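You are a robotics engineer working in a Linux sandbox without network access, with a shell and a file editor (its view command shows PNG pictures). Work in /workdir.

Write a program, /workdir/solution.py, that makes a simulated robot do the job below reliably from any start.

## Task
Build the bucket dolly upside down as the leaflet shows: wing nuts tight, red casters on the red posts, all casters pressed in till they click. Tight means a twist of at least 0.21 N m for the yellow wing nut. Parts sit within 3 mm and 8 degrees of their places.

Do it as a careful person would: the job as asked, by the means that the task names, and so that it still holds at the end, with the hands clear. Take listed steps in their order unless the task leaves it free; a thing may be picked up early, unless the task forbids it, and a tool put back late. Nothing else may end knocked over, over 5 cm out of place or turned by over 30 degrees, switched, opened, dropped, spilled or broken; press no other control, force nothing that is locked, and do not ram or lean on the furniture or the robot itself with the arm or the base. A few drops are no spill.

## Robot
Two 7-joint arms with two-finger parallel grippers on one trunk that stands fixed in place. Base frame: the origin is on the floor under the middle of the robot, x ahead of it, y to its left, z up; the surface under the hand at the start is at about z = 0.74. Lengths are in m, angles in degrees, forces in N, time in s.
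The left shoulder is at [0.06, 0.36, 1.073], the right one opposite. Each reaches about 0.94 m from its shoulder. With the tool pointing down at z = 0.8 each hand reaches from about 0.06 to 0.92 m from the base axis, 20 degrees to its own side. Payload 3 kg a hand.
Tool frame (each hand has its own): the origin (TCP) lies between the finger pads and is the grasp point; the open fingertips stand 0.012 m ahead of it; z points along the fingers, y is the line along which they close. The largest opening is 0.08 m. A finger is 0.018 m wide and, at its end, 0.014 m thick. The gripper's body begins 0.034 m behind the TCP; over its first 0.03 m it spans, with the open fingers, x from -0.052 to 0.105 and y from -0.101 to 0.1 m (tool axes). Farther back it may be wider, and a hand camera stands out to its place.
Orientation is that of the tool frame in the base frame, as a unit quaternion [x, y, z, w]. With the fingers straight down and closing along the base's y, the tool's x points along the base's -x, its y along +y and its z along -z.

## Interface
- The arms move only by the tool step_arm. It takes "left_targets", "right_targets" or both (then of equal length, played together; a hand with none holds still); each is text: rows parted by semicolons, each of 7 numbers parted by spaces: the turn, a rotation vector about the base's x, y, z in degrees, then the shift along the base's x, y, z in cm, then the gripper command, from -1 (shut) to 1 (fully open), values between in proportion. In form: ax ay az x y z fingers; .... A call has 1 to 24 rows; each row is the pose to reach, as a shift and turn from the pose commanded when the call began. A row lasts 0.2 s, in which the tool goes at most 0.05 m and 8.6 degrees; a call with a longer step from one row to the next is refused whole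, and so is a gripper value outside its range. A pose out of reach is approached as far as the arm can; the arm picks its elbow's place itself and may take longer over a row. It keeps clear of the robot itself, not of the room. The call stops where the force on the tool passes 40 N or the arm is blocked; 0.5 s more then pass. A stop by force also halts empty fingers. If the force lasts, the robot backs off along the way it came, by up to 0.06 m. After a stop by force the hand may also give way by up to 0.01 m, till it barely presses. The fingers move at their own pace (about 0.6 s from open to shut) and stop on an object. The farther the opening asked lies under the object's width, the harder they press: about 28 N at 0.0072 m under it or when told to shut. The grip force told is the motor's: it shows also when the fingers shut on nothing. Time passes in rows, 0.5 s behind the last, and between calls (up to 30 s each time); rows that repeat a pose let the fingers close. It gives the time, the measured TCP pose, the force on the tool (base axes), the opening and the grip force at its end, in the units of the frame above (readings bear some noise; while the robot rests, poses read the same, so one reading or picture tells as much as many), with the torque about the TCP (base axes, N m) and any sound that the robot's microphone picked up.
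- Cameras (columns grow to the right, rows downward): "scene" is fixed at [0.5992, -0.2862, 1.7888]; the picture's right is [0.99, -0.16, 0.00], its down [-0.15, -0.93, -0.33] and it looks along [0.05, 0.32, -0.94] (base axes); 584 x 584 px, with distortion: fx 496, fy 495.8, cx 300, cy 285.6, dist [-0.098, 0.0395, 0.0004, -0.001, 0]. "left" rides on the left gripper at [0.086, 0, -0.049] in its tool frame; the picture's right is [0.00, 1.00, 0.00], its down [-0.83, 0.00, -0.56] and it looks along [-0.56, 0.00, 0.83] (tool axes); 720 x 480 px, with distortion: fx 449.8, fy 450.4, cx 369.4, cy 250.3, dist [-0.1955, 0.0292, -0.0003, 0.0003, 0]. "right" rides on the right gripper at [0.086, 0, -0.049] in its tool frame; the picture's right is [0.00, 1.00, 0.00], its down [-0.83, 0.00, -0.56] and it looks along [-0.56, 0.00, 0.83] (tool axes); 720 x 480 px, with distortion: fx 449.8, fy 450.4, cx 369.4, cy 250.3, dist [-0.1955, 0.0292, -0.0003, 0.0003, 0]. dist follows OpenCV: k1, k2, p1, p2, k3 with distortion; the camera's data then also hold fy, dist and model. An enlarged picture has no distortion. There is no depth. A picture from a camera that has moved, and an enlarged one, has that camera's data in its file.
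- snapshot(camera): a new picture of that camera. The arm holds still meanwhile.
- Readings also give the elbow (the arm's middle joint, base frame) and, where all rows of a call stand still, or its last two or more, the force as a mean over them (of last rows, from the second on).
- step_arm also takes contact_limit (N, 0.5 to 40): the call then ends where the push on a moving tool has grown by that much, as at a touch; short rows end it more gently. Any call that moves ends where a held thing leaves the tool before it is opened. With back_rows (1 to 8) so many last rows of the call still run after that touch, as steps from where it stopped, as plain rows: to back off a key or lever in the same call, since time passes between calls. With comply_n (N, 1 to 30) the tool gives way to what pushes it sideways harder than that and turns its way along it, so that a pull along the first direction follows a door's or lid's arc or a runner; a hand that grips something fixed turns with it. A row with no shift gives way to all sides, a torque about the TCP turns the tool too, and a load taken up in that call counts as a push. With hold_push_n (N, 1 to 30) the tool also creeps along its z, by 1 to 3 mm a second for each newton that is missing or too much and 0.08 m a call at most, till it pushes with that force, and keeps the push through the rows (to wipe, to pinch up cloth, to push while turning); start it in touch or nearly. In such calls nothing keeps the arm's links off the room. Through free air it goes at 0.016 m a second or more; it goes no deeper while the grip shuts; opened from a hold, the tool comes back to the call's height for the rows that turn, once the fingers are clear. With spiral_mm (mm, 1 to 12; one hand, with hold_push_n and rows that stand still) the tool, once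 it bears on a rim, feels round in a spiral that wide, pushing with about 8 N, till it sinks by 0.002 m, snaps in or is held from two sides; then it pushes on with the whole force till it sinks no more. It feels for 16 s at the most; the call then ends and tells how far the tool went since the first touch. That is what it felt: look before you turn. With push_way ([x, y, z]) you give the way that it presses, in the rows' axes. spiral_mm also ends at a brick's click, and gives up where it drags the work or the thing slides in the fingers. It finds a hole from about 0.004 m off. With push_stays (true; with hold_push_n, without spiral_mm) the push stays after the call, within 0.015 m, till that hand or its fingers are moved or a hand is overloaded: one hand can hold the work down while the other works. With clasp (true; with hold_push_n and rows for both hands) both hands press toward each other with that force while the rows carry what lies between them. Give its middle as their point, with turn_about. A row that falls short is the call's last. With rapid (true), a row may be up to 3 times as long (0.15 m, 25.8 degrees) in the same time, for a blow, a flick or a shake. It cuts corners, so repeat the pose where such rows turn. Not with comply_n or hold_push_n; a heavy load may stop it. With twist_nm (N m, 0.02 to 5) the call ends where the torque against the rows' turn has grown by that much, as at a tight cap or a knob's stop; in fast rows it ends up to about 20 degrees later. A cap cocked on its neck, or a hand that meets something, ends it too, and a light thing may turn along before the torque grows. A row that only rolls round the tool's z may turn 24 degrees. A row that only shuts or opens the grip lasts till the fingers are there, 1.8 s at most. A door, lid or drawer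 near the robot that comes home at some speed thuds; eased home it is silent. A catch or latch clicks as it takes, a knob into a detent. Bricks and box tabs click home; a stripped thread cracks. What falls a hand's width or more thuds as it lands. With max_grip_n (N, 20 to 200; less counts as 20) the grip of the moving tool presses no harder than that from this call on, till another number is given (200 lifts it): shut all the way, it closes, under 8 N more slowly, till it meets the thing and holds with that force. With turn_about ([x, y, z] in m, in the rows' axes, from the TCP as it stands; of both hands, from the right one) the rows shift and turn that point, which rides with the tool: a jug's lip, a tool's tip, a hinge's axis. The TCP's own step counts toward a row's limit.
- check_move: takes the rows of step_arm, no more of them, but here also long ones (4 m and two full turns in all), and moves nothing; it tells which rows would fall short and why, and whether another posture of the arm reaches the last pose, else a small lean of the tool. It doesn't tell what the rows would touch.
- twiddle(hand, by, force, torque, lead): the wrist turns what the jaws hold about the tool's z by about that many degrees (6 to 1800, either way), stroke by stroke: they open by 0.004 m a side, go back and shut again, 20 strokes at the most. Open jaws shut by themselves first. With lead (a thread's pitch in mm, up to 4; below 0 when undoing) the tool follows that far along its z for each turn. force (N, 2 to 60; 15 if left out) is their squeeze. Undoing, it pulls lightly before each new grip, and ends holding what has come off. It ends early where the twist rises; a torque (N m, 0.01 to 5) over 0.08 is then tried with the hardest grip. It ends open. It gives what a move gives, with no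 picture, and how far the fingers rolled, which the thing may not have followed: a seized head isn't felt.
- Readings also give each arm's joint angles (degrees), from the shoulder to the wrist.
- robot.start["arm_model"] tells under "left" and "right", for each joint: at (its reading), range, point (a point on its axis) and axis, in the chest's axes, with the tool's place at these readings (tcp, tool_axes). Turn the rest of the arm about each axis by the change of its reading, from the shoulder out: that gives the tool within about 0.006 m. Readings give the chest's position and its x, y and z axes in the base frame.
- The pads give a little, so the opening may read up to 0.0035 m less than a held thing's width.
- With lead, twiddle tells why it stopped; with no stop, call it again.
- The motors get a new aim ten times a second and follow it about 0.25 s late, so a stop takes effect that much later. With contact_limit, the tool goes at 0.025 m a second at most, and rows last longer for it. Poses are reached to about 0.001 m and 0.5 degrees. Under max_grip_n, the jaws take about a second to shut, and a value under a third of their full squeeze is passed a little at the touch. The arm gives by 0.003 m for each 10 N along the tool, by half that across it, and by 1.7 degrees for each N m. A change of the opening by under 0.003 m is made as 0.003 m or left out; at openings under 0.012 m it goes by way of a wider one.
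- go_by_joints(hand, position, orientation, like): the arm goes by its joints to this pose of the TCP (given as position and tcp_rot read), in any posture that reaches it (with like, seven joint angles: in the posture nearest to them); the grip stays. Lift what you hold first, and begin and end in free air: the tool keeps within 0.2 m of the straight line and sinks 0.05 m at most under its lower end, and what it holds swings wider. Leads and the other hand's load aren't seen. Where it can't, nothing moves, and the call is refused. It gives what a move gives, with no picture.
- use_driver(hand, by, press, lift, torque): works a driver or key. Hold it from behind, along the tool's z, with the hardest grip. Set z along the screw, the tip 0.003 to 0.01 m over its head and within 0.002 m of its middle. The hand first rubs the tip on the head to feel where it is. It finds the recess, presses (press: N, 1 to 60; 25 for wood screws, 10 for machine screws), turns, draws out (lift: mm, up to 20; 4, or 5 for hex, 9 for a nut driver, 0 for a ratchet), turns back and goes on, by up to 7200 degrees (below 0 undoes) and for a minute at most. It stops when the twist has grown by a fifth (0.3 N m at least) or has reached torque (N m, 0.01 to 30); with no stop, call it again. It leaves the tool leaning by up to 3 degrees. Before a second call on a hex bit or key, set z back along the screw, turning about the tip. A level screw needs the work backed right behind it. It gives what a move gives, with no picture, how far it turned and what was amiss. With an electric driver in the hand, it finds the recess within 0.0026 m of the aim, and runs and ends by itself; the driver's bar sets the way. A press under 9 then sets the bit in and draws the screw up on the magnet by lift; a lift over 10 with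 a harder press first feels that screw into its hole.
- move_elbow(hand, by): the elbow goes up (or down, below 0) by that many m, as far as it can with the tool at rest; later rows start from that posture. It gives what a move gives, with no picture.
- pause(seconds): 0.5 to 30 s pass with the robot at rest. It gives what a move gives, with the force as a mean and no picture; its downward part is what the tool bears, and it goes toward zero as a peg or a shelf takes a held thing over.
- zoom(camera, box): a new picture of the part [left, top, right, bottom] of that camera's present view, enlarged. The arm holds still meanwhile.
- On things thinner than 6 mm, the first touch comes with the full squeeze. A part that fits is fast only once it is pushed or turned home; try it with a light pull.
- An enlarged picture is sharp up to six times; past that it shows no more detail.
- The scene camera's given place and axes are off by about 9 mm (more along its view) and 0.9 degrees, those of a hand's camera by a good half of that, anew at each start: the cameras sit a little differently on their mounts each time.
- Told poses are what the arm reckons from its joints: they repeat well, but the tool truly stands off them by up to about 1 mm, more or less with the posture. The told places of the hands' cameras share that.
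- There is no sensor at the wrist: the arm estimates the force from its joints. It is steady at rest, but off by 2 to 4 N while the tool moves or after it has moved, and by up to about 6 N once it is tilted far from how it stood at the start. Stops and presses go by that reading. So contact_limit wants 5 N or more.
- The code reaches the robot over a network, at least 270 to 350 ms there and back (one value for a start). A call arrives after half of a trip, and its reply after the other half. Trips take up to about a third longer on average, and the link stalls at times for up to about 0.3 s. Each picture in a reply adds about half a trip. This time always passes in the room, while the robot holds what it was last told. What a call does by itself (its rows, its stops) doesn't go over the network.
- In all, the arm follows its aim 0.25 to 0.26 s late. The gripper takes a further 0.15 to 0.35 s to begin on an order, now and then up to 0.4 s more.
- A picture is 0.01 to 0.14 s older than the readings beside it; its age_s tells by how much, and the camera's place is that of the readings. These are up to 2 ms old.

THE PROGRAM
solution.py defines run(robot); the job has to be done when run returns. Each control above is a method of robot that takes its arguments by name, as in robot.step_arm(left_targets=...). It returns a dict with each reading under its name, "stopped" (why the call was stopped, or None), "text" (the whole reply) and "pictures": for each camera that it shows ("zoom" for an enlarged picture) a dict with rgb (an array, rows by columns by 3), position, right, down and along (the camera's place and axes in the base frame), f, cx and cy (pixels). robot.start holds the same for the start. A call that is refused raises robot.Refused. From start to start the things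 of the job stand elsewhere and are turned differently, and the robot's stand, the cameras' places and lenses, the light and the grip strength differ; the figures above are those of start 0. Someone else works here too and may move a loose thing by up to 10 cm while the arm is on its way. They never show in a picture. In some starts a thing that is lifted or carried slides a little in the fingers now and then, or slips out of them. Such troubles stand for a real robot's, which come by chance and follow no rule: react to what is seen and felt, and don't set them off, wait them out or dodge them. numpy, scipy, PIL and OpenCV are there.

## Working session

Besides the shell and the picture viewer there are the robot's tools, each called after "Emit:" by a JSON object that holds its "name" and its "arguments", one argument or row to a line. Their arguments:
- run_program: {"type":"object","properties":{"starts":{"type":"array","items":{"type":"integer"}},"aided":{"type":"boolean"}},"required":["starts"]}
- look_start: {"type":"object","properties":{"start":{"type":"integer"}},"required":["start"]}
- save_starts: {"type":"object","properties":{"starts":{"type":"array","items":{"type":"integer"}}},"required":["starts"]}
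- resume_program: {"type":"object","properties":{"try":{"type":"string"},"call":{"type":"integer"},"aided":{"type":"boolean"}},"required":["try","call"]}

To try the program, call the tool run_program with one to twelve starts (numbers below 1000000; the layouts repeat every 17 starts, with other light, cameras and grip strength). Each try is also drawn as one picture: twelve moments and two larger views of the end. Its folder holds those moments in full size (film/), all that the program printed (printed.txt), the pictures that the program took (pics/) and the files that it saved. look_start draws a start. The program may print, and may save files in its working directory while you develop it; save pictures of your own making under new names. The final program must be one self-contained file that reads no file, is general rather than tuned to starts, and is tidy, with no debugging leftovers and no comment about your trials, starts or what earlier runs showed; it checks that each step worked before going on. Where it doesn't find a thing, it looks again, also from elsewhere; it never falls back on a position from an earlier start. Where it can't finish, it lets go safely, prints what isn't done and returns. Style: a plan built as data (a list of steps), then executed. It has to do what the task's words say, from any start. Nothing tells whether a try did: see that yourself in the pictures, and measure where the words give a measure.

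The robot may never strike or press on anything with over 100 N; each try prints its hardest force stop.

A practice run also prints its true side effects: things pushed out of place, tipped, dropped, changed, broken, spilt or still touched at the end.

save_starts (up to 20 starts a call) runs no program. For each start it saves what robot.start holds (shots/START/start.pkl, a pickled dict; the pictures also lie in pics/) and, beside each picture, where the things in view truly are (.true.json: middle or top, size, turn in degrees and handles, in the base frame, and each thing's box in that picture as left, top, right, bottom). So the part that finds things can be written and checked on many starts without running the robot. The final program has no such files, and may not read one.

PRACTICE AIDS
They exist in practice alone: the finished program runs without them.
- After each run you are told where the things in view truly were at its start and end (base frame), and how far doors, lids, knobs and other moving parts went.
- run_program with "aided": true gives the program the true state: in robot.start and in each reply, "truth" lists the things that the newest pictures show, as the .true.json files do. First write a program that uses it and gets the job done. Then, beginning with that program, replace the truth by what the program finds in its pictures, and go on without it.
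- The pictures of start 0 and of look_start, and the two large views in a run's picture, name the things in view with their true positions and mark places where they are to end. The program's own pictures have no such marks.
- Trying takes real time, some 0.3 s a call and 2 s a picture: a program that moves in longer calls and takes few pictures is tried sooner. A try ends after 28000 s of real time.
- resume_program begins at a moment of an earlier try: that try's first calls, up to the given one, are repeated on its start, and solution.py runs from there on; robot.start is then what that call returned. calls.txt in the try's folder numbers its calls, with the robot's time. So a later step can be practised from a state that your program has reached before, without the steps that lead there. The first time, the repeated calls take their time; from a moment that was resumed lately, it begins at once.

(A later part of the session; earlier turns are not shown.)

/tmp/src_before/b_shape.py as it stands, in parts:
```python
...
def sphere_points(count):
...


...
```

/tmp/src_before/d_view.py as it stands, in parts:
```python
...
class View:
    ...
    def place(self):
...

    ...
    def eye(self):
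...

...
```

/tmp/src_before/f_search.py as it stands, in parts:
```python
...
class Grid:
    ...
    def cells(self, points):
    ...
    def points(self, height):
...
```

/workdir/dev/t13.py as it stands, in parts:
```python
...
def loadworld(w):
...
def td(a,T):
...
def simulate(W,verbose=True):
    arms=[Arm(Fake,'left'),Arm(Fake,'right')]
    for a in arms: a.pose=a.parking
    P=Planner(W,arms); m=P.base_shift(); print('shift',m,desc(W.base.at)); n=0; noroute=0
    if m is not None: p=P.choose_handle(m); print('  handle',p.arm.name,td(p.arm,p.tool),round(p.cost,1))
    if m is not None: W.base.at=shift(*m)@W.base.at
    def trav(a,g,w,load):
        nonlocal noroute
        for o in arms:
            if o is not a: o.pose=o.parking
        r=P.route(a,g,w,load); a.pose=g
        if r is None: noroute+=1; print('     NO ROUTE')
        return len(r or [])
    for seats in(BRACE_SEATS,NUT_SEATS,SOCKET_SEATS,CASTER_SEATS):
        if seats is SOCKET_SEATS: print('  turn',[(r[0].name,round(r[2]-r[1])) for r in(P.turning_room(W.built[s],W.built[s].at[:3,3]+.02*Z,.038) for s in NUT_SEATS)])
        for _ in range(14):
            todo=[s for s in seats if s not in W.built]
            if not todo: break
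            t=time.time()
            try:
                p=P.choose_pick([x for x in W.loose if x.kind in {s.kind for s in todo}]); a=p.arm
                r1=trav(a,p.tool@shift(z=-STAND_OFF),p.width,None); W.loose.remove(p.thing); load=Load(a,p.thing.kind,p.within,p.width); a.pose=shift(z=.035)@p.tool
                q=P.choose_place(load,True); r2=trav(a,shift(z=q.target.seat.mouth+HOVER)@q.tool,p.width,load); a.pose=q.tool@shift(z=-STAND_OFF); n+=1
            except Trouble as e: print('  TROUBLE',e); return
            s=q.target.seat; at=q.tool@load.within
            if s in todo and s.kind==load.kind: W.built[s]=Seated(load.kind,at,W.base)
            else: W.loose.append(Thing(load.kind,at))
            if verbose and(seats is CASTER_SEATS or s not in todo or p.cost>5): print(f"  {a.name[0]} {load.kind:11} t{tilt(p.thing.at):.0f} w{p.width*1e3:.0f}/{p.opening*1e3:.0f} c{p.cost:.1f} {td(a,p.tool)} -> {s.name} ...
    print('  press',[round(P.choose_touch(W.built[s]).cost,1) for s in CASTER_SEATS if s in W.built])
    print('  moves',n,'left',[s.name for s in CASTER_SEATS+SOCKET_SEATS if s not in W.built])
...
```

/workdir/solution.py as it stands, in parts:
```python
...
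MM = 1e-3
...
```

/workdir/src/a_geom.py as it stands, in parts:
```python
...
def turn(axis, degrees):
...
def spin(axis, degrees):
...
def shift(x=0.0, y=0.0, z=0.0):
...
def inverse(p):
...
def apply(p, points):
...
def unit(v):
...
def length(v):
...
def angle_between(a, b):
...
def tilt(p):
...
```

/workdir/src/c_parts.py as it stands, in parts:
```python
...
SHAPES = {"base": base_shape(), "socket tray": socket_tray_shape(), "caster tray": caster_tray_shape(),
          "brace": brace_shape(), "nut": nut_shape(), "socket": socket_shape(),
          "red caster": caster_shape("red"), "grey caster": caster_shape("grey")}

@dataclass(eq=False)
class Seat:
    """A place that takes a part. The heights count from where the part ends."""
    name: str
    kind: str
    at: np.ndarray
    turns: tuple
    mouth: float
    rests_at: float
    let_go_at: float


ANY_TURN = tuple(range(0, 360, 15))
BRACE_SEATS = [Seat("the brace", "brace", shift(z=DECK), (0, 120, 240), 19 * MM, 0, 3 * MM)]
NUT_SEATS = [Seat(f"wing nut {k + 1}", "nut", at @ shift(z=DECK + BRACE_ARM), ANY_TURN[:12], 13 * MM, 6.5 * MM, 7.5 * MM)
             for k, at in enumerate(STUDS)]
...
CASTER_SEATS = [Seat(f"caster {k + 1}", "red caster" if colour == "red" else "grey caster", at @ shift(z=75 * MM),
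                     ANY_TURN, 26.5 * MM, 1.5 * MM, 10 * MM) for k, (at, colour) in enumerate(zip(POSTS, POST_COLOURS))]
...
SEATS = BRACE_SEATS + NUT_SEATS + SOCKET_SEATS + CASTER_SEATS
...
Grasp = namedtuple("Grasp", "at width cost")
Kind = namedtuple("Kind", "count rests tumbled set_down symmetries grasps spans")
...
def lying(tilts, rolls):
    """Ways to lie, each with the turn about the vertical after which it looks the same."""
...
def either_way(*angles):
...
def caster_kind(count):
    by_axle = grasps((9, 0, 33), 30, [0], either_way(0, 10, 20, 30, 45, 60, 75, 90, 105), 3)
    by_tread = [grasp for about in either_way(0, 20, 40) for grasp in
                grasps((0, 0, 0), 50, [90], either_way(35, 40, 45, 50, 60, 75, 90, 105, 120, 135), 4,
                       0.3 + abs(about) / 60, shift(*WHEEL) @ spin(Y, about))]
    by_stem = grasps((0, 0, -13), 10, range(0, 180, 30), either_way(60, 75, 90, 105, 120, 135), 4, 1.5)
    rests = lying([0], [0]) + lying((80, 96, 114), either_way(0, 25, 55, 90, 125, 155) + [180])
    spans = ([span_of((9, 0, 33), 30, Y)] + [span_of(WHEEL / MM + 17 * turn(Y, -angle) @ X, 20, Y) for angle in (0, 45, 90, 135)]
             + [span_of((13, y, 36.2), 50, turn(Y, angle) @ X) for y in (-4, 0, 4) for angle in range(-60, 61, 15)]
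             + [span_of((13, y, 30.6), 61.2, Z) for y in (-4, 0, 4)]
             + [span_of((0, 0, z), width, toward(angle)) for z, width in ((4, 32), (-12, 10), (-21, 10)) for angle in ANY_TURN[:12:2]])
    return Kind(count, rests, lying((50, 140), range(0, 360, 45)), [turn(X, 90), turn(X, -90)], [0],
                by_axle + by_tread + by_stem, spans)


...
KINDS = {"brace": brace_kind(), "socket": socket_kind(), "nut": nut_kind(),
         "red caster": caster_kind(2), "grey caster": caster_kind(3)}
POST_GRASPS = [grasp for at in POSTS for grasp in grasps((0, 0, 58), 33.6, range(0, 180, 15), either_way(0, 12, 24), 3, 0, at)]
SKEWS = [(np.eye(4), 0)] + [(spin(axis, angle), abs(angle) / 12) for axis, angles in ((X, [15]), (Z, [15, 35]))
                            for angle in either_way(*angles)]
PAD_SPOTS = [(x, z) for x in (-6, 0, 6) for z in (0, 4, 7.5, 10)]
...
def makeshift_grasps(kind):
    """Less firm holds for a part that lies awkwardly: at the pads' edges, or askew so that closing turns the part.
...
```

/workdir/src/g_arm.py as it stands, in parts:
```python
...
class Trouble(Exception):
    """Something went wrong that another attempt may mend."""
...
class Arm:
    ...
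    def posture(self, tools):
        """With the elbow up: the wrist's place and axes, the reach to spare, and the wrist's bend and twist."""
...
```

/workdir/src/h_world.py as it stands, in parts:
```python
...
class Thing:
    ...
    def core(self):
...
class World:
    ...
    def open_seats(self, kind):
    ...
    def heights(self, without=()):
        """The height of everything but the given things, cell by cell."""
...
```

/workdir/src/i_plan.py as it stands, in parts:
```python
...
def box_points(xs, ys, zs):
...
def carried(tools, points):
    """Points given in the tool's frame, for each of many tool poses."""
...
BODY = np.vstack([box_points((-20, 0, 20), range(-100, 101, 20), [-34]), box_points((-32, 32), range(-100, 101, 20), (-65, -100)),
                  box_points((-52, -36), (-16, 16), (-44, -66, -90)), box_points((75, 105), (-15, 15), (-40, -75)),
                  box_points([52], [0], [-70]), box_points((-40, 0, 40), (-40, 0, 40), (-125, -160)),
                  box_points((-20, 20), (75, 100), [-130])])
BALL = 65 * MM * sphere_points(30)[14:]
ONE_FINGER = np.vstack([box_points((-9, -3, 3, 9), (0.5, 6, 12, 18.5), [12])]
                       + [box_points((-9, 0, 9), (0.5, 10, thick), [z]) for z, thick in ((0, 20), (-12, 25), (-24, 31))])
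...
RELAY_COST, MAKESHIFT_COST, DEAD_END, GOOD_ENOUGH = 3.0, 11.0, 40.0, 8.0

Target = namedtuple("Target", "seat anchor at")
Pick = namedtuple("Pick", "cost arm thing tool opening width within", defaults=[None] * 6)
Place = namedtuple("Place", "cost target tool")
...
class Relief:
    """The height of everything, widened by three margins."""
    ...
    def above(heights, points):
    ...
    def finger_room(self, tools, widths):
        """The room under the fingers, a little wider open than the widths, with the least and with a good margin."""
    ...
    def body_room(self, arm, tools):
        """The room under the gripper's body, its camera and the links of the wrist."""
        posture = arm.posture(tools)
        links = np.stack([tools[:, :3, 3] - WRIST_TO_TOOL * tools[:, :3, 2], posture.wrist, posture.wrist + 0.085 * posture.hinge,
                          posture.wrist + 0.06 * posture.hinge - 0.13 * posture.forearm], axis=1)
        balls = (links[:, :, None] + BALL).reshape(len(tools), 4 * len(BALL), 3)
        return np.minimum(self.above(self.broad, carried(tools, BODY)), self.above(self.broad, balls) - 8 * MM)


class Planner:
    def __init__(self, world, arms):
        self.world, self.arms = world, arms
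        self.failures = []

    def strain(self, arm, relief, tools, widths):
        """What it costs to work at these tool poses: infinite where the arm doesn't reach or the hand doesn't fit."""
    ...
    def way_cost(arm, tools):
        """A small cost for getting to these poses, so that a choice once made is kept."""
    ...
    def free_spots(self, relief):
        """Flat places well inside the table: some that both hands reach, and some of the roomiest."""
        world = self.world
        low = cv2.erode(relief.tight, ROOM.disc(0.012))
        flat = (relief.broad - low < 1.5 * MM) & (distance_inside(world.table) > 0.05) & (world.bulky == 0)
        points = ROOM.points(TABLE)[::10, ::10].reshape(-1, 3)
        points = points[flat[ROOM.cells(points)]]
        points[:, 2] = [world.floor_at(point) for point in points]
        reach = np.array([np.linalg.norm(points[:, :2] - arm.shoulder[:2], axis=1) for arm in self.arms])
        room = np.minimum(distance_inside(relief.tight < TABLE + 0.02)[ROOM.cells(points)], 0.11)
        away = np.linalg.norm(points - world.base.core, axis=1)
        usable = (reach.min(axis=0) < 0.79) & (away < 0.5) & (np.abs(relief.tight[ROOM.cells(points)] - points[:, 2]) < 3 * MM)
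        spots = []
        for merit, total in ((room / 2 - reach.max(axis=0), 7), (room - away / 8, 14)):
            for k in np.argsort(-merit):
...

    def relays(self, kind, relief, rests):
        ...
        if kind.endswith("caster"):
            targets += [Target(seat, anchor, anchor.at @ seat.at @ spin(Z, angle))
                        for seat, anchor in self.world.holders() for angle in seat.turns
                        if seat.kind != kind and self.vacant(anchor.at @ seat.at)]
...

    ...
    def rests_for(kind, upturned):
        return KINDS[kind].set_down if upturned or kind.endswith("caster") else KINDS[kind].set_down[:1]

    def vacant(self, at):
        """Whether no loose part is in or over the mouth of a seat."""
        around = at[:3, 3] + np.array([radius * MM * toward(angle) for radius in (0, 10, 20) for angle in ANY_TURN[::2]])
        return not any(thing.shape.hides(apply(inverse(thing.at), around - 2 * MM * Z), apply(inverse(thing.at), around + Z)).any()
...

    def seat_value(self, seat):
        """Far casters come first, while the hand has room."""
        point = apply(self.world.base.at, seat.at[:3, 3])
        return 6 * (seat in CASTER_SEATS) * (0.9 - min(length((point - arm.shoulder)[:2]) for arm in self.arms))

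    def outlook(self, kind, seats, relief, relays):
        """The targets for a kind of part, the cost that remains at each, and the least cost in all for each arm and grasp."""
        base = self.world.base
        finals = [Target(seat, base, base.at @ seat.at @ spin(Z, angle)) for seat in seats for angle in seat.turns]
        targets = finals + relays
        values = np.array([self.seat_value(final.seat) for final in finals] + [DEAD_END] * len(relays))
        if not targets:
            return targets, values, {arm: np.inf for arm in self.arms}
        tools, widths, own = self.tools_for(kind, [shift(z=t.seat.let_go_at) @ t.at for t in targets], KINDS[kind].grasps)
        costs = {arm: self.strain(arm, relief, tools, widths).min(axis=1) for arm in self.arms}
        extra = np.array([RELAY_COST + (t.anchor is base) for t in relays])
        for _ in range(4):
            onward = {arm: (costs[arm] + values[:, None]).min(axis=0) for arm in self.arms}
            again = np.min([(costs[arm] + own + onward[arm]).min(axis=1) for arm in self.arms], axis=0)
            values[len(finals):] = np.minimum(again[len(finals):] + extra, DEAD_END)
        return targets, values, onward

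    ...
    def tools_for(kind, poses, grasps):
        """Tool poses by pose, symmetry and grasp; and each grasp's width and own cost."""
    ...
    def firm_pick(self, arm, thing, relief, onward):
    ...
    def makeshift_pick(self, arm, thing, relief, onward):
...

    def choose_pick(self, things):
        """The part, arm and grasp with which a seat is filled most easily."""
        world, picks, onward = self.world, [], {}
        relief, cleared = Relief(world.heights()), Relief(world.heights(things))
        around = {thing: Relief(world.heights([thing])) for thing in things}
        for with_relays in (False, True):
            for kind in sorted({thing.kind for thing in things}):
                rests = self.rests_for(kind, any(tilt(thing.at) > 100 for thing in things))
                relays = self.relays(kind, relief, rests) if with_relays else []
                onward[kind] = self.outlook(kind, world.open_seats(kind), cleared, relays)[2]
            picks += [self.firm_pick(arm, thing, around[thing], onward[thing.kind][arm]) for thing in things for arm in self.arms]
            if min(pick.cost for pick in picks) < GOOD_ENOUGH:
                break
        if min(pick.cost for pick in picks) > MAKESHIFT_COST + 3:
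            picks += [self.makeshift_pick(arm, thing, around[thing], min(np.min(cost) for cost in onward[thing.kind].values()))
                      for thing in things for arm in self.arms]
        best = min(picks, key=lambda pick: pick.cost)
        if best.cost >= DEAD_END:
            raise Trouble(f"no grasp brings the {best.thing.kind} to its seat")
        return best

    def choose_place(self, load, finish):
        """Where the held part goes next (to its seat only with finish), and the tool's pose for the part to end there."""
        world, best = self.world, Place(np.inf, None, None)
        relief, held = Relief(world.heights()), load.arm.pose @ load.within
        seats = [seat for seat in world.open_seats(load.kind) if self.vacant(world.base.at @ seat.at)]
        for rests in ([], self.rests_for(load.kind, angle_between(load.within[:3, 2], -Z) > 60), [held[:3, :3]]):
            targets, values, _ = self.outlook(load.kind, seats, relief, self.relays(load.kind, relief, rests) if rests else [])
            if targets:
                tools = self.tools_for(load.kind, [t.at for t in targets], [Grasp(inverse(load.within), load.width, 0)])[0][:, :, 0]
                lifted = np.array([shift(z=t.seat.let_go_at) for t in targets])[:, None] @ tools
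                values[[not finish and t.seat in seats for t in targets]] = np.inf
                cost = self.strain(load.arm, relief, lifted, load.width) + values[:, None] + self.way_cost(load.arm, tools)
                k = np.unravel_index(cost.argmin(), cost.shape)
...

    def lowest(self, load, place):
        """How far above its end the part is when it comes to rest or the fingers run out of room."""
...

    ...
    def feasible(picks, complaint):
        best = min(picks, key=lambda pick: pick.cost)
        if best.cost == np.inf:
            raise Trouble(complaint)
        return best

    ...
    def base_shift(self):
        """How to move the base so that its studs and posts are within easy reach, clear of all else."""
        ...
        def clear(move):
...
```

```bash
sleep 45; cat /tmp/a.txt
```

```text
start 2
shift [-0.095 -0.05   0.   ] [ 781.  -102.   740.5] yaw -95.72
  handle right (0.66,-0.17) lean 0@19 tw 113 bend 35 sl 170 1.6
  turn [('right', 300), ('right', 300), ('right', 300)]
  r grey caster t0 w30/39 c2.0 (0.65,-0.34) lean 0@4 tw -39 bend 31 sl 217 -> caster 1 c1.5 (0.82,-0.17) lean 0@19 tw -26 bend 63 sl 25 rows 5,9 1s
  r red caster  t82 w50/59 c9.2 (0.72,-0.41) lean 22@-102 tw -16 bend 47 sl 119 -> caster 3 c7.8 (0.58,-0.07) lean 62@125 tw -76 bend 81 sl 140 rows 6,12 5s
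  r grey caster t95 w50/59 c13.5 (0.82,-0.39) lean 7@-70 tw 30 bend 48 sl 46 -> a free spot* c12.1 (0.62,0.03) lean 0@0 tw 145 bend 38 sl 114 rows 14,18 6s
  r grey caster t90 w50/59 c7.6 (0.62,0.03) lean 30@-85 tw 4 bend 70 sl 50 -> caster 2 c6.6 (0.73,-0.03) lean 62@73 tw -110 bend 46 sl 122 rows 26,18 1s
  r grey caster t89 w50/56 c15.5 (0.74,-0.36) lean 19@169 tw 54 bend 71 sl 50 -> a free spot* c11.5 (0.61,0.02) lean 20@-60 tw -16 bend 46 sl 114 rows 16,26 12s
  r grey caster t90 w50/59 c7.1 (0.61,0.03) lean 40@-60 tw -2 bend 62 sl 87 -> caster 5 c5.9 (0.70,-0.28) lean 50@54 tw -86 bend 37 sl 199 rows 3,19 1s
  TROUBLE no grasp brings the red caster to its seat
start 7
shift [-0.095  0.03   0.   ] [788.1 -43.8 740.1] yaw 90.02
  handle right (0.65,-0.04) lean 0@-141 tw 118 bend 40 sl 132 2.3
  turn [('left', 300), ('left', 300), ('left', 300)]
  r grey caster t0 w30/39 c5.1 (0.65,-0.29) lean 10@-86 tw -26 bend 35 sl 201 -> caster 2 c2.4 (0.65,-0.15) lean 10@-90 tw -14 bend 46 sl 166 rows 18,6 2s
  r red caster  t79 w50/56 c14.0 (0.72,-0.37) lean 15@57 tw -91 bend 27 sl 156 -> a free spot* c14.7 (0.64,-0.06) lean 5@135 tw 111 bend 40 sl 146 rows 6,25 7s
  l red caster  t90 w50/59 c12.0 (0.64,-0.06) lean 0@180 tw 11 bend 45 sl 91 -> a free spot* c10.7 (0.76,0.23) lean 0@-0 tw 91 bend 43 sl 84 rows 19,19 6s
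  l red caster  t90 w50/59 c6.7 (0.76,0.23) lean 40@-105 tw 98 bend 67 sl 49 -> caster 4 c4.8 (0.81,0.07) lean 50@-60 tw -60 bend 31 sl 76 rows 8,18 1s
  r grey caster t114 w10/16 c14.2 (0.73,-0.30) lean 4@-54 tw 96 bend 37 sl 141 -> a free spot* c17.2 (0.60,-0.03) lean 4@126 tw -68 bend 39 sl 175 rows 14,27 7s
  r grey caster t114 w10/16 c12.8 (0.60,-0.03) lean 4@126 tw -68 bend 39 sl 175 -> a free spot* c15.7 (0.60,-0.03) lean 4@126 tw -68 bend 39 sl 175 rows 1,1 6s
  r grey caster t114 w10/16 c12.8 (0.60,-0.03) lean 4@126 tw -68 bend 39 sl 175 -> a free spot* c15.7 (0.60,-0.03) lean 4@126 tw -68 bend 39 sl 175 rows 1,1 7s
  r grey caster t114 w10/16 c12.8 (0.60,-0.03) lean 4@126 tw -68 bend 39 sl 175 -> a free spot* c15.7 (0.60,-0.03) lean 4@126 tw -68 bend 39 sl 175 rows 1,1 7s
  r grey caster t114 w10/16 c12.8 (0.60,-0.03) lean 4@126 tw -68 bend 39 sl 175 -> a free spot* c15.7 (0.60,-0.03) lean 4@126 tw -68 bend 39 sl 175 rows 1,1 6s
  r grey caster t114 w10/16 c12.8 (0.60,-0.03) lean 4@126 tw -68 bend 39 sl 175 -> a free spot* c15.7 (0.60,-0.03) lean 4@126 tw -68 bend 39 sl 175 rows 1,1 7s
  r grey caster t114 w10/16 c12.8 (0.60,-0.03) lean 4@126 tw -68 bend 39 sl 175 -> a free spot* c15.7 (0.60,-0.03) lean 4@126 tw -68 bend 39 sl 175 rows 1,1 7s
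  r grey caster t114 w10/16 c12.8 (0.60,-0.03) lean 4@126 tw -68 bend 39 sl 175 -> a free spot* c15.7 (0.60,-0.03) lean 4@126 tw -68 bend 39 sl 175 rows 1,1 7s
  r grey caster t114 w10/16 c12.8 (0.60,-0.03) lean 4@126 tw -68 bend 39 sl 175 -> a free spot* c15.7 (0.60,-0.03) lean 4@126 tw -68 bend 39 sl 175 rows 1,1 8s
  r grey caster t114 w10/16 c12.8 (0.60,-0.03) lean 4@126 tw -68 bend 39 sl 175 -> a free spot* c15.7 (0.60,-0.03) lean 4@126 tw -68 bend 39 sl 175 rows 1,1 9s
  press [np.float64(0.8), np.float64(1.9)]
  moves 23 left ['caster 1', 'caster 3', 'caster 5']
start 10
shift [-0.045 -0.01   0.   ] [ 726.6 -143.5  738.2] yaw -90.53
  handle right (0.62,-0.22) lean 0@131 tw 104 bend 28 sl 229 2.5
  turn [('right', 300), ('right', 300), ('right', 300)]
  l socket      t0 w26/35 c4.5 (0.79,0.23) lean 0@-73 tw 99 bend 48 sl 63 -> a free spot* c4.0 (0.66,0.15) lean 0@-180 tw 109 bend 33 sl 165 rows 16,4 1s
  r grey caster t0 w30/39 c2.1 (0.60,-0.40) lean 0@76 tw -49 bend 27 sl 261 -> caster 1 c1.6 (0.82,-0.16) lean 0@131 tw -30 bend 63 sl 26 rows 17,11 2s
  r grey caster t79 w50/59 c10.2 (0.82,-0.34) lean 29@-63 tw -27 bend 42 sl 65 -> caster 2 c6.8 (0.73,-0.01) lean 61@-59 tw 120 bend 81 sl 27 rows 5,19 6s
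  r red caster  t91 w50/59 c13.9 (0.65,-0.42) lean 1@-65 tw 124 bend 26 sl 206 -> a free spot* c12.4 (0.59,-0.15) lean 0@180 tw -13 bend 28 sl 229 rows 14,26 7s
  r red caster  t90 w50/59 c8.7 (0.59,-0.15) lean 30@120 tw 89 bend 48 sl 192 -> caster 3 c6.7 (0.56,-0.08) lean 60@119 tw -99 bend 75 sl 172 rows 18,23 5s
  r grey caster t90 w61/67 c14.9 (0.79,-0.48) lean 0@56 tw -44 bend 48 sl 54 -> a free spot* c10.5 (0.75,-0.50) lean 0@180 tw 3 bend 41 sl 97 rows 10,7 6s
  r grey caster t90 w50/59 c7.6 (0.75,-0.49) lean 30@-60 tw -34 bend 26 sl 129 -> caster 5 c7.0 (0.71,-0.29) lean 60@119 tw -93 bend 81 sl 37 rows 12,12 1s
  r red caster  t85 w50/56 c17.1 (0.90,-0.42) lean 23@17 tw 17 bend 34 sl 17 -> a free spot* c14.2 (0.80,-0.50) lean 30@15 tw -20 bend 14 sl 104 rows 16,7 4s
  r red caster  t90 w50/59 c9.1 (0.80,-0.50) lean 30@-65 tw -40 bend 35 sl 76 -> caster 4 c8.2 (0.56,-0.24) lean 62@101 tw -82 bend 72 sl 232 rows 14,13 4s
  press [np.float64(1.4), np.float64(1.5), np.float64(1.3), np.float64(0.6), np.float64(1.3)]
  moves 18 left []
```

```bash
cd /workdir/dev; export OMP_NUM_THREADS=1; cat > t14.py <<'E'
from t13 import *
for s in sys.argv[1:]:
    W=loadworld(pickle.load(open(f'/workdir/dev/world{s}.pkl','rb'))); arms=[Arm(Fake,'left'),Arm(Fake,'right')]
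    P=Planner(W,arms); m=P.base_shift(); W.base.at=shift(*m)@W.base.at; a=arms[1]
    th=max((t for t in W.loose if 'caster' in t.kind),key=lambda t:t.core[0]); W.loose=[th]
    rel=Relief(W.heights([th])); t=time.time(); T,shut,ext,w,own=makeshift_grasps(th.kind); print(len(T),time.time()-t); T=th.at@T; ext=np.maximum(ext-.003,.004)
    ok=-T[:,2,2]>.47; T,ext,w,own=T[ok],ext[ok],w[ok],own[ok]; p=a.posture(T); f=rel.finger_room(T,ext)[0]; b=rel.body_room(a,T); bw=rel.above(rel.tight,carried(T,BODY))
    ok=(f>0)&(p.bend>5)&(abs(p.twist)<158)&(bw>0); print(s,ok.sum())
    for k in np.flatnonzero(ok)[np.argsort(-p.slack[ok])][:14]: print(f"  w{w[k]*1e3:.0f} ext {ext[k]*1e3:.0f} own {own[k]:.1f} f {f[k]*1e3:.1f} body {b[k]*1e3:.1f} {bw[k]*1e3:.1f} z {T[k,2,3]:.3f}",td(a,T[k]))
S=SHAPES['red caster']
for lo,hi in((-125,-80),(40,80)):
    r=[]
    for ang in np.arange(lo,hi,.25):
        R=turn(Y,ang); zs=[(s.rings.reshape(-1,3)@R.T)[:,2].min() for s in S.solids]; r.append((abs(zs[0]-min(zs[1:])),ang))
    print(min(r))
r=[]
for ang in np.arange(75,105,.25):
    R=turn(X,ang); P=S.corners@R.T; r.append((round(((R@np.array([8,0,24])*1e-3)[2]-P[:,2].min())*1e3,2),ang))
print(sorted(r)[:3])
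E
python t14.py 2 14
```

```text
134236 2.3558502197265625
2 2146
  w61 ext 58 own 2.8 f 2.8 body -72.6 7.6 z 0.765 (0.94,-0.31) lean 51@-20 tw -86 bend 16 sl 7
  w61 ext 58 own 2.0 f 6.8 body -92.1 2.6 z 0.768 (0.94,-0.31) lean 61@-17 tw -64 bend 14 sl 5
  w61 ext 58 own 2.0 f 3.7 body -71.2 8.5 z 0.766 (0.94,-0.31) lean 51@-20 tw -85 bend 18 sl 5
  w61 ext 58 own 1.9 f 1.3 body -73.5 6.1 z 0.764 (0.94,-0.31) lean 51@-20 tw -85 bend 17 sl 4
  w61 ext 58 own 2.0 f 7.4 body -67.7 12.2 z 0.770 (0.95,-0.31) lean 51@-20 tw -85 bend 18 sl 4
  w61 ext 58 own 2.8 f 4.5 body -93.2 0.3 z 0.766 (0.95,-0.31) lean 61@-17 tw -63 bend 15 sl 4
  w61 ext 58 own 2.8 f 8.2 body -90.2 2.1 z 0.770 (0.95,-0.31) lean 61@-17 tw -64 bend 15 sl 4
  w61 ext 58 own 2.8 f 11.9 body -87.2 5.8 z 0.774 (0.95,-0.31) lean 61@-17 tw -64 bend 15 sl 4
  w61 ext 58 own 2.8 f 4.5 body -69.7 5.9 z 0.767 (0.95,-0.31) lean 51@-20 tw -84 bend 19 sl 2
  w61 ext 58 own 1.1 f 2.1 body -71.9 3.5 z 0.765 (0.95,-0.31) lean 51@-20 tw -83 bend 19 sl 2
  w61 ext 58 own 2.8 f 8.2 body -66.1 13.0 z 0.771 (0.95,-0.31) lean 51@-20 tw -84 bend 19 sl 2
  w61 ext 58 own 1.1 f 5.8 body -68.3 7.2 z 0.768 (0.95,-0.31) lean 51@-20 tw -84 bend 19 sl 2
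  w61 ext 58 own 2.8 f 12.0 body -62.5 16.7 z 0.774 (0.95,-0.31) lean 51@-20 tw -84 bend 20 sl 2
  w61 ext 58 own 1.9 f 7.0 body -88.4 0.8 z 0.769 (0.95,-0.31) lean 61@-17 tw -61 bend 16 sl 1
134236 2.4823458194732666
14 6145
  w10 ext 7 own 4.0 f 0.1 body -1.7 4.9 z 0.762 (0.91,-0.24) lean 30@-2 tw -57 bend 24 sl 15
  w10 ext 8 own 4.0 f 3.1 body -7.2 4.8 z 0.766 (0.91,-0.25) lean 36@-16 tw -40 bend 24 sl 15
  w10 ext 8 own 4.0 f 3.3 body -10.7 0.8 z 0.766 (0.91,-0.24) lean 44@-25 tw -24 bend 27 sl 14
  w10 ext 7 own 4.0 f 0.3 body -2.9 4.4 z 0.762 (0.91,-0.24) lean 29@-3 tw -52 bend 25 sl 14
  w10 ext 9 own 3.1 f 0.9 body -9.3 2.7 z 0.764 (0.92,-0.25) lean 36@-16 tw -40 bend 24 sl 13
  w10 ext 8 own 3.2 f 1.7 body -1.5 5.9 z 0.764 (0.91,-0.24) lean 29@-3 tw -53 bend 26 sl 13
  w10 ext 8 own 3.2 f 1.6 body -8.8 3.3 z 0.764 (0.92,-0.25) lean 36@-16 tw -41 bend 24 sl 13
  w10 ext 8 own 4.0 f 2.5 body -2.9 2.0 z 0.765 (0.91,-0.25) lean 35@-18 tw -31 bend 27 sl 13
  w10 ext 8 own 4.0 f 3.2 body -15.1 8.1 z 0.765 (0.92,-0.25) lean 30@-2 tw -59 bend 26 sl 12
  w10 ext 8 own 4.0 f 1.1 body -6.1 5.9 z 0.763 (0.92,-0.24) lean 30@-2 tw -59 bend 26 sl 12
  w10 ext 8 own 4.0 f 1.0 body -2.1 5.2 z 0.763 (0.92,-0.24) lean 29@-3 tw -53 bend 26 sl 11
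  w10 ext 9 own 3.1 f 0.4 body -4.8 0.1 z 0.764 (0.92,-0.25) lean 35@-18 tw -31 bend 27 sl 11
  w10 ext 8 own 3.2 f 2.5 body -15.7 7.4 z 0.765 (0.92,-0.25) lean 30@-2 tw -60 bend 26 sl 11
  w10 ext 8 own 3.1 f 1.0 body -17.3 5.9 z 0.763 (0.92,-0.25) lean 30@-2 tw -59 bend 26 sl 11
(np.float64(4.308579851071415e-06), np.float64(-97.75))
(np.float64(5.655603137190435e-05), np.float64(59.0))
[(np.float64(15.54), np.float64(92.0)), (np.float64(15.56), np.float64(91.75)), (np.float64(15.61), np.float64(92.25))]
```

```bash
cd /workdir; python - <<'E'
def sub(f,a,b):
    s=open(f).read(); assert s.count(a)==1,(f,a,s.count(a)); open(f,'w').write(s.replace(a,b))
f='src/c_parts.py'
sub(f,'''    return Kind(count, rests, lying((50, 140), range(0, 360, 45)), [turn(X, 90), turn(X, -90)], [0],
                by_axle + by_tread + by_stem, spans)''','''    set_down = [turn(X, 91), turn(X, -91), turn(Y, 59), turn(Y, -97.7)]
    return Kind(count, rests, lying((55, 140), range(0, 360, 45)), set_down, [0], by_axle + by_tread + by_stem, spans)''')
sub(f,'''SKEWS = [(np.eye(4), 0)] + [(spin(axis, angle), abs(angle) / 12) for axis, angles in ((X, [15]), (Z, [15, 35]))
                            for angle in either_way(*angles)]''','''SKEWS = [(np.eye(4), 0)] + [(spin(unit(axis), sign * angle), angle / 12) for sign in (-1, 1)
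                            for axis, angle in ((X, 15), (Z, 15), (Z, 35), (Z + X, 20), (Z - X, 20))]''')
f='src/i_plan.py'
s=open(f).read()
a=s.index('BODY = '); b=s.index('ONE_FINGER =')
s=s[:a]+'''BODY = np.vstack([box_points((-22, 0, 22), range(-102, 103, 12), [-34]), box_points((-52, -40), (-18, -6, 6, 18), (-44, -56)),
                  box_points((72, 85, 98, 112), (-17, -6, 6, 17), [-40])])
UPPER_BODY = np.vstack([box_points((-28, 28), range(-96, 97, 24), (-66, -100)), box_points([-48], (-12, 12), (-70, -90)),
                        box_points((52, 80, 105), (-12, 12), [-75]), box_points((-38, 0, 38), (-38, 0, 38), (-125, -160)),
                        box_points((-20, 20), (75, 100), [-130])])
BALL = 56 * MM * np.vstack([sphere_points(44)[19:], -Z])
'''+s[b:]
s=s.replace('''Target = namedtuple("Target", "seat anchor at")
''','')
s=s.replace('''@dataclass
class Load:''','''@dataclass
class Target:
    """Where a part may go: its pose on the thing that bears the seat, or in the room."""
    seat: Seat
    anchor: Thing
    within: np.ndarray

    @property
    def at(self):
        return self.within if self.anchor is None else self.anchor.at @ self.within


@dataclass
class Load:''')
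s=s.replace('posture.wrist + 0.085 * posture.hinge,','posture.wrist + 0.076 * posture.hinge,')
s=s.replace('''        return np.minimum(self.above(self.broad, carried(tools, BODY)), self.above(self.broad, balls) - 8 * MM)''','''        return np.min([self.above(self.wide, carried(tools, BODY)), self.above(self.broad, carried(tools, UPPER_BODY)),
                       self.above(self.broad, balls) - 3 * MM], axis=0)''')
s=s.replace('''        self.failures = []
''','''        self.failures, self.outlooks = [], {}
''')
s=s.replace('''        usable = (reach.min(axis=0) < 0.79) & (away < 0.5) & (np.abs(relief.tight[ROOM.cells(points)] - points[:, 2]) < 3 * MM)
''','''        usable = ((reach.min(axis=0) < 0.79) & (away < 0.5) & (np.abs(relief.tight[ROOM.cells(points)] - points[:, 2]) < 3 * MM)
                  & ((away > 0.2) | all(seat in world.built for seat in NUT_SEATS)))
''')
s=s.replace('''            targets += [Target(seat, anchor, anchor.at @ seat.at @ spin(Z, angle))
''','''            targets += [Target(seat, anchor, seat.at @ spin(Z, angle))
''')
s=s.replace('''        return KINDS[kind].set_down if upturned or kind.endswith("caster") else KINDS[kind].set_down[:1]
''','''        return KINDS[kind].set_down if upturned or kind.endswith("caster") else KINDS[kind].set_down[:1]

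    def remoteness(self, point):
        return min(length((point - arm.shoulder)[:2]) for arm in self.arms)
''')
a=s.index('    def seat_value('); b=s.index('        if not targets:')
s=s[:a]+'''    def seat_value(self, seat):
        """Far casters come first, while the hand has room."""
        return 6 * (seat in CASTER_SEATS) * (0.9 - self.remoteness(apply(self.world.base.at, seat.at[:3, 3])))

    def outlook(self, kind, rests):
        """The targets for a kind of part, the cost that remains at each, and the least cost in all for each arm and grasp."""
        key = kind, np.array(rests).tobytes()
        if key not in self.outlooks:
            relays = self.relays(kind, Relief(self.world.heights()), rests) if rests else []
            relief = Relief(self.world.heights([part for part in self.world.loose if part.kind == kind]))
            self.outlooks[key] = self.weigh_targets(kind, relief, relays)
        return self.outlooks[key]

    def weigh_targets(self, kind, relief, relays):
        base = self.world.base
        finals = [Target(seat, base, seat.at @ spin(Z, angle)) for seat in SEATS for angle in seat.turns
                  if seat.kind == kind and seat not in self.world.built]
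        targets = finals + relays
        values = np.array([self.seat_value(final.seat) for final in finals] + [DEAD_END] * len(relays))
'''+s[b:]
a=s.index('    def choose_pick('); b=s.index('    def lowest(')
s=s[:a]+'''    def choose_pick(self, things):
        """The part, arm and grasp with which a seat is filled most easily."""
        around, kinds = {thing: Relief(self.world.heights([thing])) for thing in things}, {thing.kind for thing in things}
        for with_relays in (False, True):
            upturned = any(tilt(thing.at) > 100 for thing in things)
            onward = {kind: self.outlook(kind, self.rests_for(kind, upturned) if with_relays else [])[2] for kind in kinds}
            picks = [self.firm_pick(arm, thing, around[thing], onward[thing.kind][arm]) for thing in things for arm in self.arms]
            if min(pick.cost for pick in picks) < GOOD_ENOUGH:
                break
        if min(pick.cost for pick in picks) > MAKESHIFT_COST + 3:
            picks += [self.makeshift_pick(arm, thing, around[thing], min(np.min(cost) for cost in onward[thing.kind].values()))
                      for thing in things for arm in self.arms]
        return self.feasible(picks, f"no grasp brings the {things[0].kind} to its seat")

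    def choose_place(self, load, finish):
        """Where the held part goes next (to its seat only with finish), and the tool's pose for the part to end there."""
        world, best = self.world, Place(np.inf, None, None)
        relief, held = Relief(world.heights()), load.arm.pose @ load.within
        seats = [seat for seat in world.open_seats(load.kind) if finish and self.vacant(world.base.at @ seat.at)]
        for rests in ([], self.rests_for(load.kind, angle_between(load.within[:3, 2], -Z) > 60), [held[:3, :3]]):
            targets, values, _ = self.outlook(load.kind, rests)
            if targets:
                tools = self.tools_for(load.kind, [t.at for t in targets], [Grasp(inverse(load.within), load.width, 0)])[0][:, :, 0]
                lifted = np.array([shift(z=t.seat.let_go_at) for t in targets])[:, None] @ tools
                values = np.where([t.seat.kind == load.kind and t.seat not in seats for t in targets], np.inf, values)
                cost = self.strain(load.arm, relief, lifted, load.width) + values[:, None] + self.way_cost(load.arm, tools)
                k = np.unravel_index(cost.argmin(), cost.shape)
                best = min(best, Place(cost[k], targets[k[0]], tools[k]), key=lambda place: place.cost)
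            if best.cost < (np.inf if rests else GOOD_ENOUGH):
                return best
        raise Trouble(f"no place takes the {load.kind} as it is held")

'''+s[b:]
s=s.replace('''        if best.cost == np.inf:
            raise Trouble(complaint)''','''        if best.cost >= DEAD_END:
            raise Trouble(complaint)''')
open(f,'w').write(s)
s=open('dev/t13.py').read()
s=s.replace("for seats in(BRACE_SEATS,","for seats in([],BRACE_SEATS,").replace("            if not todo: break\n","            P.outlooks.clear(); cand=[x for x in W.loose if (x.kind in {s.kind for s in todo} if seats else P.remoteness(x.core)>.835)]\n            if not cand: break\n")
s=s.replace("P.choose_pick([x for x in W.loose if x.kind in {s.kind for s in todo}])","P.choose_pick(cand)").replace("choose_place(load,True)","choose_place(load,bool(seats))").replace("print('  TROUBLE',e); return","print('  TROUBLE',e); break")
s=s.replace("{td(a,q.tool)} rows","t{tilt(at):.0f} {td(a,q.tool)} rows")
open('dev/t13.py','w').write(s)
E
cd dev; export OMP_NUM_THREADS=1; (python t13.py 2 7 > /tmp/a.txt 2>&1 &) ; python t13.py 14 10 > /tmp/b.txt 2>&1; sleep 15; cat /tmp/a.txt /tmp/b.txt | grep -v -e turn -e press -e handle
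```

```text
start 2
shift [-0.095 -0.05   0.   ] [ 781.  -102.   740.5] yaw -95.72
  TROUBLE no grasp brings the red caster to its seat
  r socket      t0 w26/35 c7.7 (0.76,0.18) lean 47@14 tw -81 bend 19 sl 7 -> socket 5 c4.1 t0 (0.72,-0.28) lean 47@-96 tw 1 bend 75 sl 80 rows 17,19 0s
  r grey caster t0 w30/39 c2.1 (0.65,-0.34) lean 0@4 tw -39 bend 31 sl 217 -> caster 1 c1.5 t0 (0.82,-0.17) lean 0@19 tw -26 bend 63 sl 25 rows 6,9 1s
  r red caster  t82 w50/59 c9.2 (0.72,-0.41) lean 22@-102 tw -16 bend 47 sl 119 -> caster 3 c7.8 t0 (0.57,-0.06) lean 62@80 tw -80 bend 52 sl 245 rows 6,11 6s
  r grey caster t95 w50/59 c13.4 (0.82,-0.39) lean 7@-70 tw 30 bend 48 sl 46 -> a free spot* c12.0 t91 (0.67,0.02) lean 1@-45 tw 83 bend 43 sl 84 rows 10,18 5s
  r grey caster t91 w50/59 c7.9 (0.66,0.02) lean 41@-65 tw -6 bend 69 sl 41 -> caster 2 c5.3 t0 (0.73,-0.02) lean 53@55 tw -50 bend 23 sl 123 rows 16,17 1s
  r grey caster t89 w50/56 c15.2 (0.74,-0.36) lean 9@169 tw 54 bend 53 sl 88 -> a free spot* c11.3 t91 (0.61,0.02) lean 11@-75 tw -13 bend 45 sl 110 rows 9,23 11s
  r grey caster t91 w50/59 c7.2 (0.61,0.03) lean 41@-75 tw 2 bend 75 sl 51 -> caster 5 c5.9 t0 (0.70,-0.28) lean 50@54 tw -86 bend 37 sl 199 rows 4,19 1s
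  TROUBLE no grasp brings the red caster to its seat
  moves 15 left ['caster 4']
start 7
shift [-0.095  0.03   0.   ] [788.1 -43.8 740.1] yaw 90.02
  r red caster  t118 w10/16 c15.3 (0.92,-0.32) lean 30@10 tw -39 bend 24 sl 20 -> a free spot* c42.3 t118 (0.86,-0.40) lean 30@-35 tw 43 bend 24 sl 67 rows 17,7 5s
  r grey caster t0 w30/39 c5.1 (0.65,-0.29) lean 10@-86 tw -26 bend 35 sl 201 -> caster 2 c2.4 t0 (0.65,-0.15) lean 10@-90 tw -14 bend 46 sl 166 rows 18,6 1s
  r red caster  t118 w10/16 c13.2 (0.86,-0.40) lean 8@37 tw -9 bend 50 sl 26 -> a free spot* c16.4 t91 (0.58,-0.04) lean 19@-30 tw -37 bend 26 sl 204 rows 8,22 8s
  l red caster  t91 w50/59 c12.1 (0.64,-0.06) lean 1@150 tw 51 bend 47 sl 87 -> a free spot* c10.7 t91 (0.76,0.19) lean 1@75 tw -45 bend 44 sl 82 rows 19,15 4s
  l red caster  t91 w50/59 c6.8 (0.76,0.19) lean 31@75 tw -15 bend 55 sl 67 -> caster 4 c6.0 t0 (0.82,0.07) lean 60@-90 tw -70 bend 66 sl 26 rows 4,12 1s
  r grey caster t114 w10/16 c14.2 (0.73,-0.30) lean 4@-54 tw 96 bend 37 sl 141 -> a free spot* c17.1 t114 (0.60,-0.03) lean 4@126 tw -68 bend 39 sl 175 rows 14,27 6s
  r red caster  t79 w50/59 c8.7 (0.72,-0.36) lean 22@-84 tw -6 bend 40 sl 131 -> caster 3 c6.2 t0 (0.79,-0.09) lean 61@103 tw -26 bend 80 sl 16 rows 15,11 5s
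  l grey caster t114 w30/39 c11.8 (0.63,-0.06) lean 9@133 tw -138 bend 60 sl 64 -> a free spot* c10.7 t59 (0.76,0.20) lean 46@-75 tw 101 bend 45 sl 101 rows 34,47 3s
  l grey caster t59 w30/39 c4.3 (0.76,0.20) lean 29@105 tw -1 bend 76 sl 21 -> caster 5 c4.0 t0 (0.65,0.11) lean 30@-75 tw -57 bend 29 sl 195 rows 25,8 0s
  TROUBLE no place takes the grey caster as it is held
  moves 18 left ['caster 1']
start 14
shift [-0.11 -0.06  0.  ] [801.4 -93.3 741.1] yaw -91.26
  TROUBLE no grasp brings the grey caster to its seat
  r grey caster t0 w30/39 c2.1 (0.65,-0.35) lean 0@92 tw -44 bend 31 sl 212 -> caster 1 c1.5 t0 (0.83,-0.17) lean 0@90 tw -29 bend 65 sl 17 rows 6,9 1s
  r red caster  t91 w50/59 c11.8 (0.83,-0.29) lean 2@-121 tw -64 bend 59 sl 19 -> a free spot* c11.0 t91 (0.61,0.03) lean 1@-60 tw -38 bend 37 sl 127 rows 4,17 6s
  r red caster  t91 w50/59 c7.6 (0.61,0.03) lean 41@-60 tw -1 bend 63 sl 85 -> caster 3 c6.0 t0 (0.57,-0.07) lean 50@89 tw -92 bend 46 sl 238 rows 6,15 1s
  r grey caster t98 w50/59 c13.8 (0.83,-0.42) lean 10@52 tw 90 bend 46 sl 42 -> a free spot* c12.4 t91 (0.62,0.03) lean 14@32 tw 46 bend 15 sl 156 rows 20,19 5s
  r grey caster t91 w50/59 c8.2 (0.62,0.03) lean 31@-86 tw 4 bend 72 sl 47 -> caster 2 c7.1 t0 (0.72,-0.03) lean 62@78 tw -109 bend 49 sl 119 rows 13,15 4s
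  r red caster  t96 w20/26 c15.1 (0.83,-0.38) lean 4@-3 tw 39 bend 48 sl 44 -> a free spot* c12.7 t98 (0.61,0.03) lean 2@105 tw -28 bend 38 sl 126 rows 15,19 9s
  r red caster  t98 w30/39 c9.0 (0.62,0.03) lean 38@-75 tw 1 bend 71 sl 59 -> caster 4 c7.8 t0 (0.58,-0.24) lean 60@104 tw -103 bend 73 sl 204 rows 6,19 3s
  r grey caster t84 w10/17 c19.6 (0.92,-0.25) lean 30@-2 tw -60 bend 26 sl 11 -> a free spot* c20.0 t91 (0.62,0.04) lean 31@-48 tw 61 bend 49 sl 98 rows 12,20 3s
  r grey caster t91 w50/56 c13.8 (0.61,-0.01) lean 14@-72 tw -10 bend 43 sl 126 -> a free spot* c11.7 t91 (0.83,-0.49) lean 14@-72 tw -56 bend 47 sl 35 rows 7,20 4s
  r grey caster t91 w50/59 c7.9 (0.83,-0.49) lean 31@60 tw 124 bend 49 sl 36 -> caster 5 c6.9 t0 (0.72,-0.29) lean 60@104 tw -91 bend 85 sl 77 rows 29,29 0s
  moves 19 left []
start 10
shift [-0.045 -0.01   0.   ] [ 726.6 -143.5  738.2] yaw -90.53
  r red caster  t85 w50/57 c18.5 (0.91,-0.42) lean 26@14 tw -139 bend 30 sl 18 -> a free spot* c13.1 t91 (0.71,-0.52) lean 31@-91 tw -15 bend 43 sl 130 rows 28,17 5s
  l socket      t0 w26/35 c4.5 (0.79,0.23) lean 0@-73 tw 99 bend 48 sl 63 -> a free spot* c4.0 t0 (0.66,0.15) lean 0@-180 tw 109 bend 33 sl 165 rows 16,4 1s
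  r grey caster t0 w30/39 c2.1 (0.60,-0.40) lean 0@76 tw -49 bend 27 sl 261 -> caster 1 c1.6 t0 (0.82,-0.16) lean 0@131 tw -30 bend 63 sl 26 rows 17,11 1s
  r red caster  t91 w50/59 c9.9 (0.71,-0.51) lean 31@-120 tw -1 bend 61 sl 85 -> caster 3 c7.8 t0 (0.56,-0.07) lean 60@74 tw -105 bend 47 sl 266 rows 8,18 5s
  r grey caster t79 w50/59 c10.3 (0.82,-0.34) lean 29@-63 tw -27 bend 42 sl 65 -> caster 2 c6.8 t0 (0.73,-0.01) lean 61@-59 tw 120 bend 81 sl 27 rows 14,19 5s
  r red caster  t91 w50/59 c14.3 (0.65,-0.42) lean 1@-65 tw 124 bend 26 sl 206 -> a free spot* c12.8 t91 (0.59,-0.15) lean 1@120 tw -15 bend 28 sl 229 rows 18,26 6s
  r red caster  t91 w50/59 c9.0 (0.59,-0.15) lean 31@120 tw 88 bend 49 sl 191 -> caster 4 c7.4 t0 (0.56,-0.22) lean 60@44 tw -116 bend 44 sl 330 rows 18,16 4s
  r grey caster t90 w61/67 c14.8 (0.79,-0.48) lean 0@56 tw -44 bend 48 sl 54 -> a free spot* c16.4 t91 (0.67,0.14) lean 1@-90 tw 85 bend 64 sl 5 rows 9,24 3s
  r grey caster t91 w50/59 c11.1 (0.68,0.15) lean 14@90 tw -17 bend 46 sl 26 -> a free spot* c11.2 t91 (0.76,-0.49) lean 14@90 tw -71 bend 49 sl 76 rows 12,24 2s
  r grey caster t91 w50/59 c7.3 (0.76,-0.49) lean 41@-90 tw -10 bend 54 sl 81 -> caster 5 c5.7 t0 (0.71,-0.28) lean 50@74 tw -85 bend 52 sl 166 rows 7,12 0s
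  moves 19 left []
```

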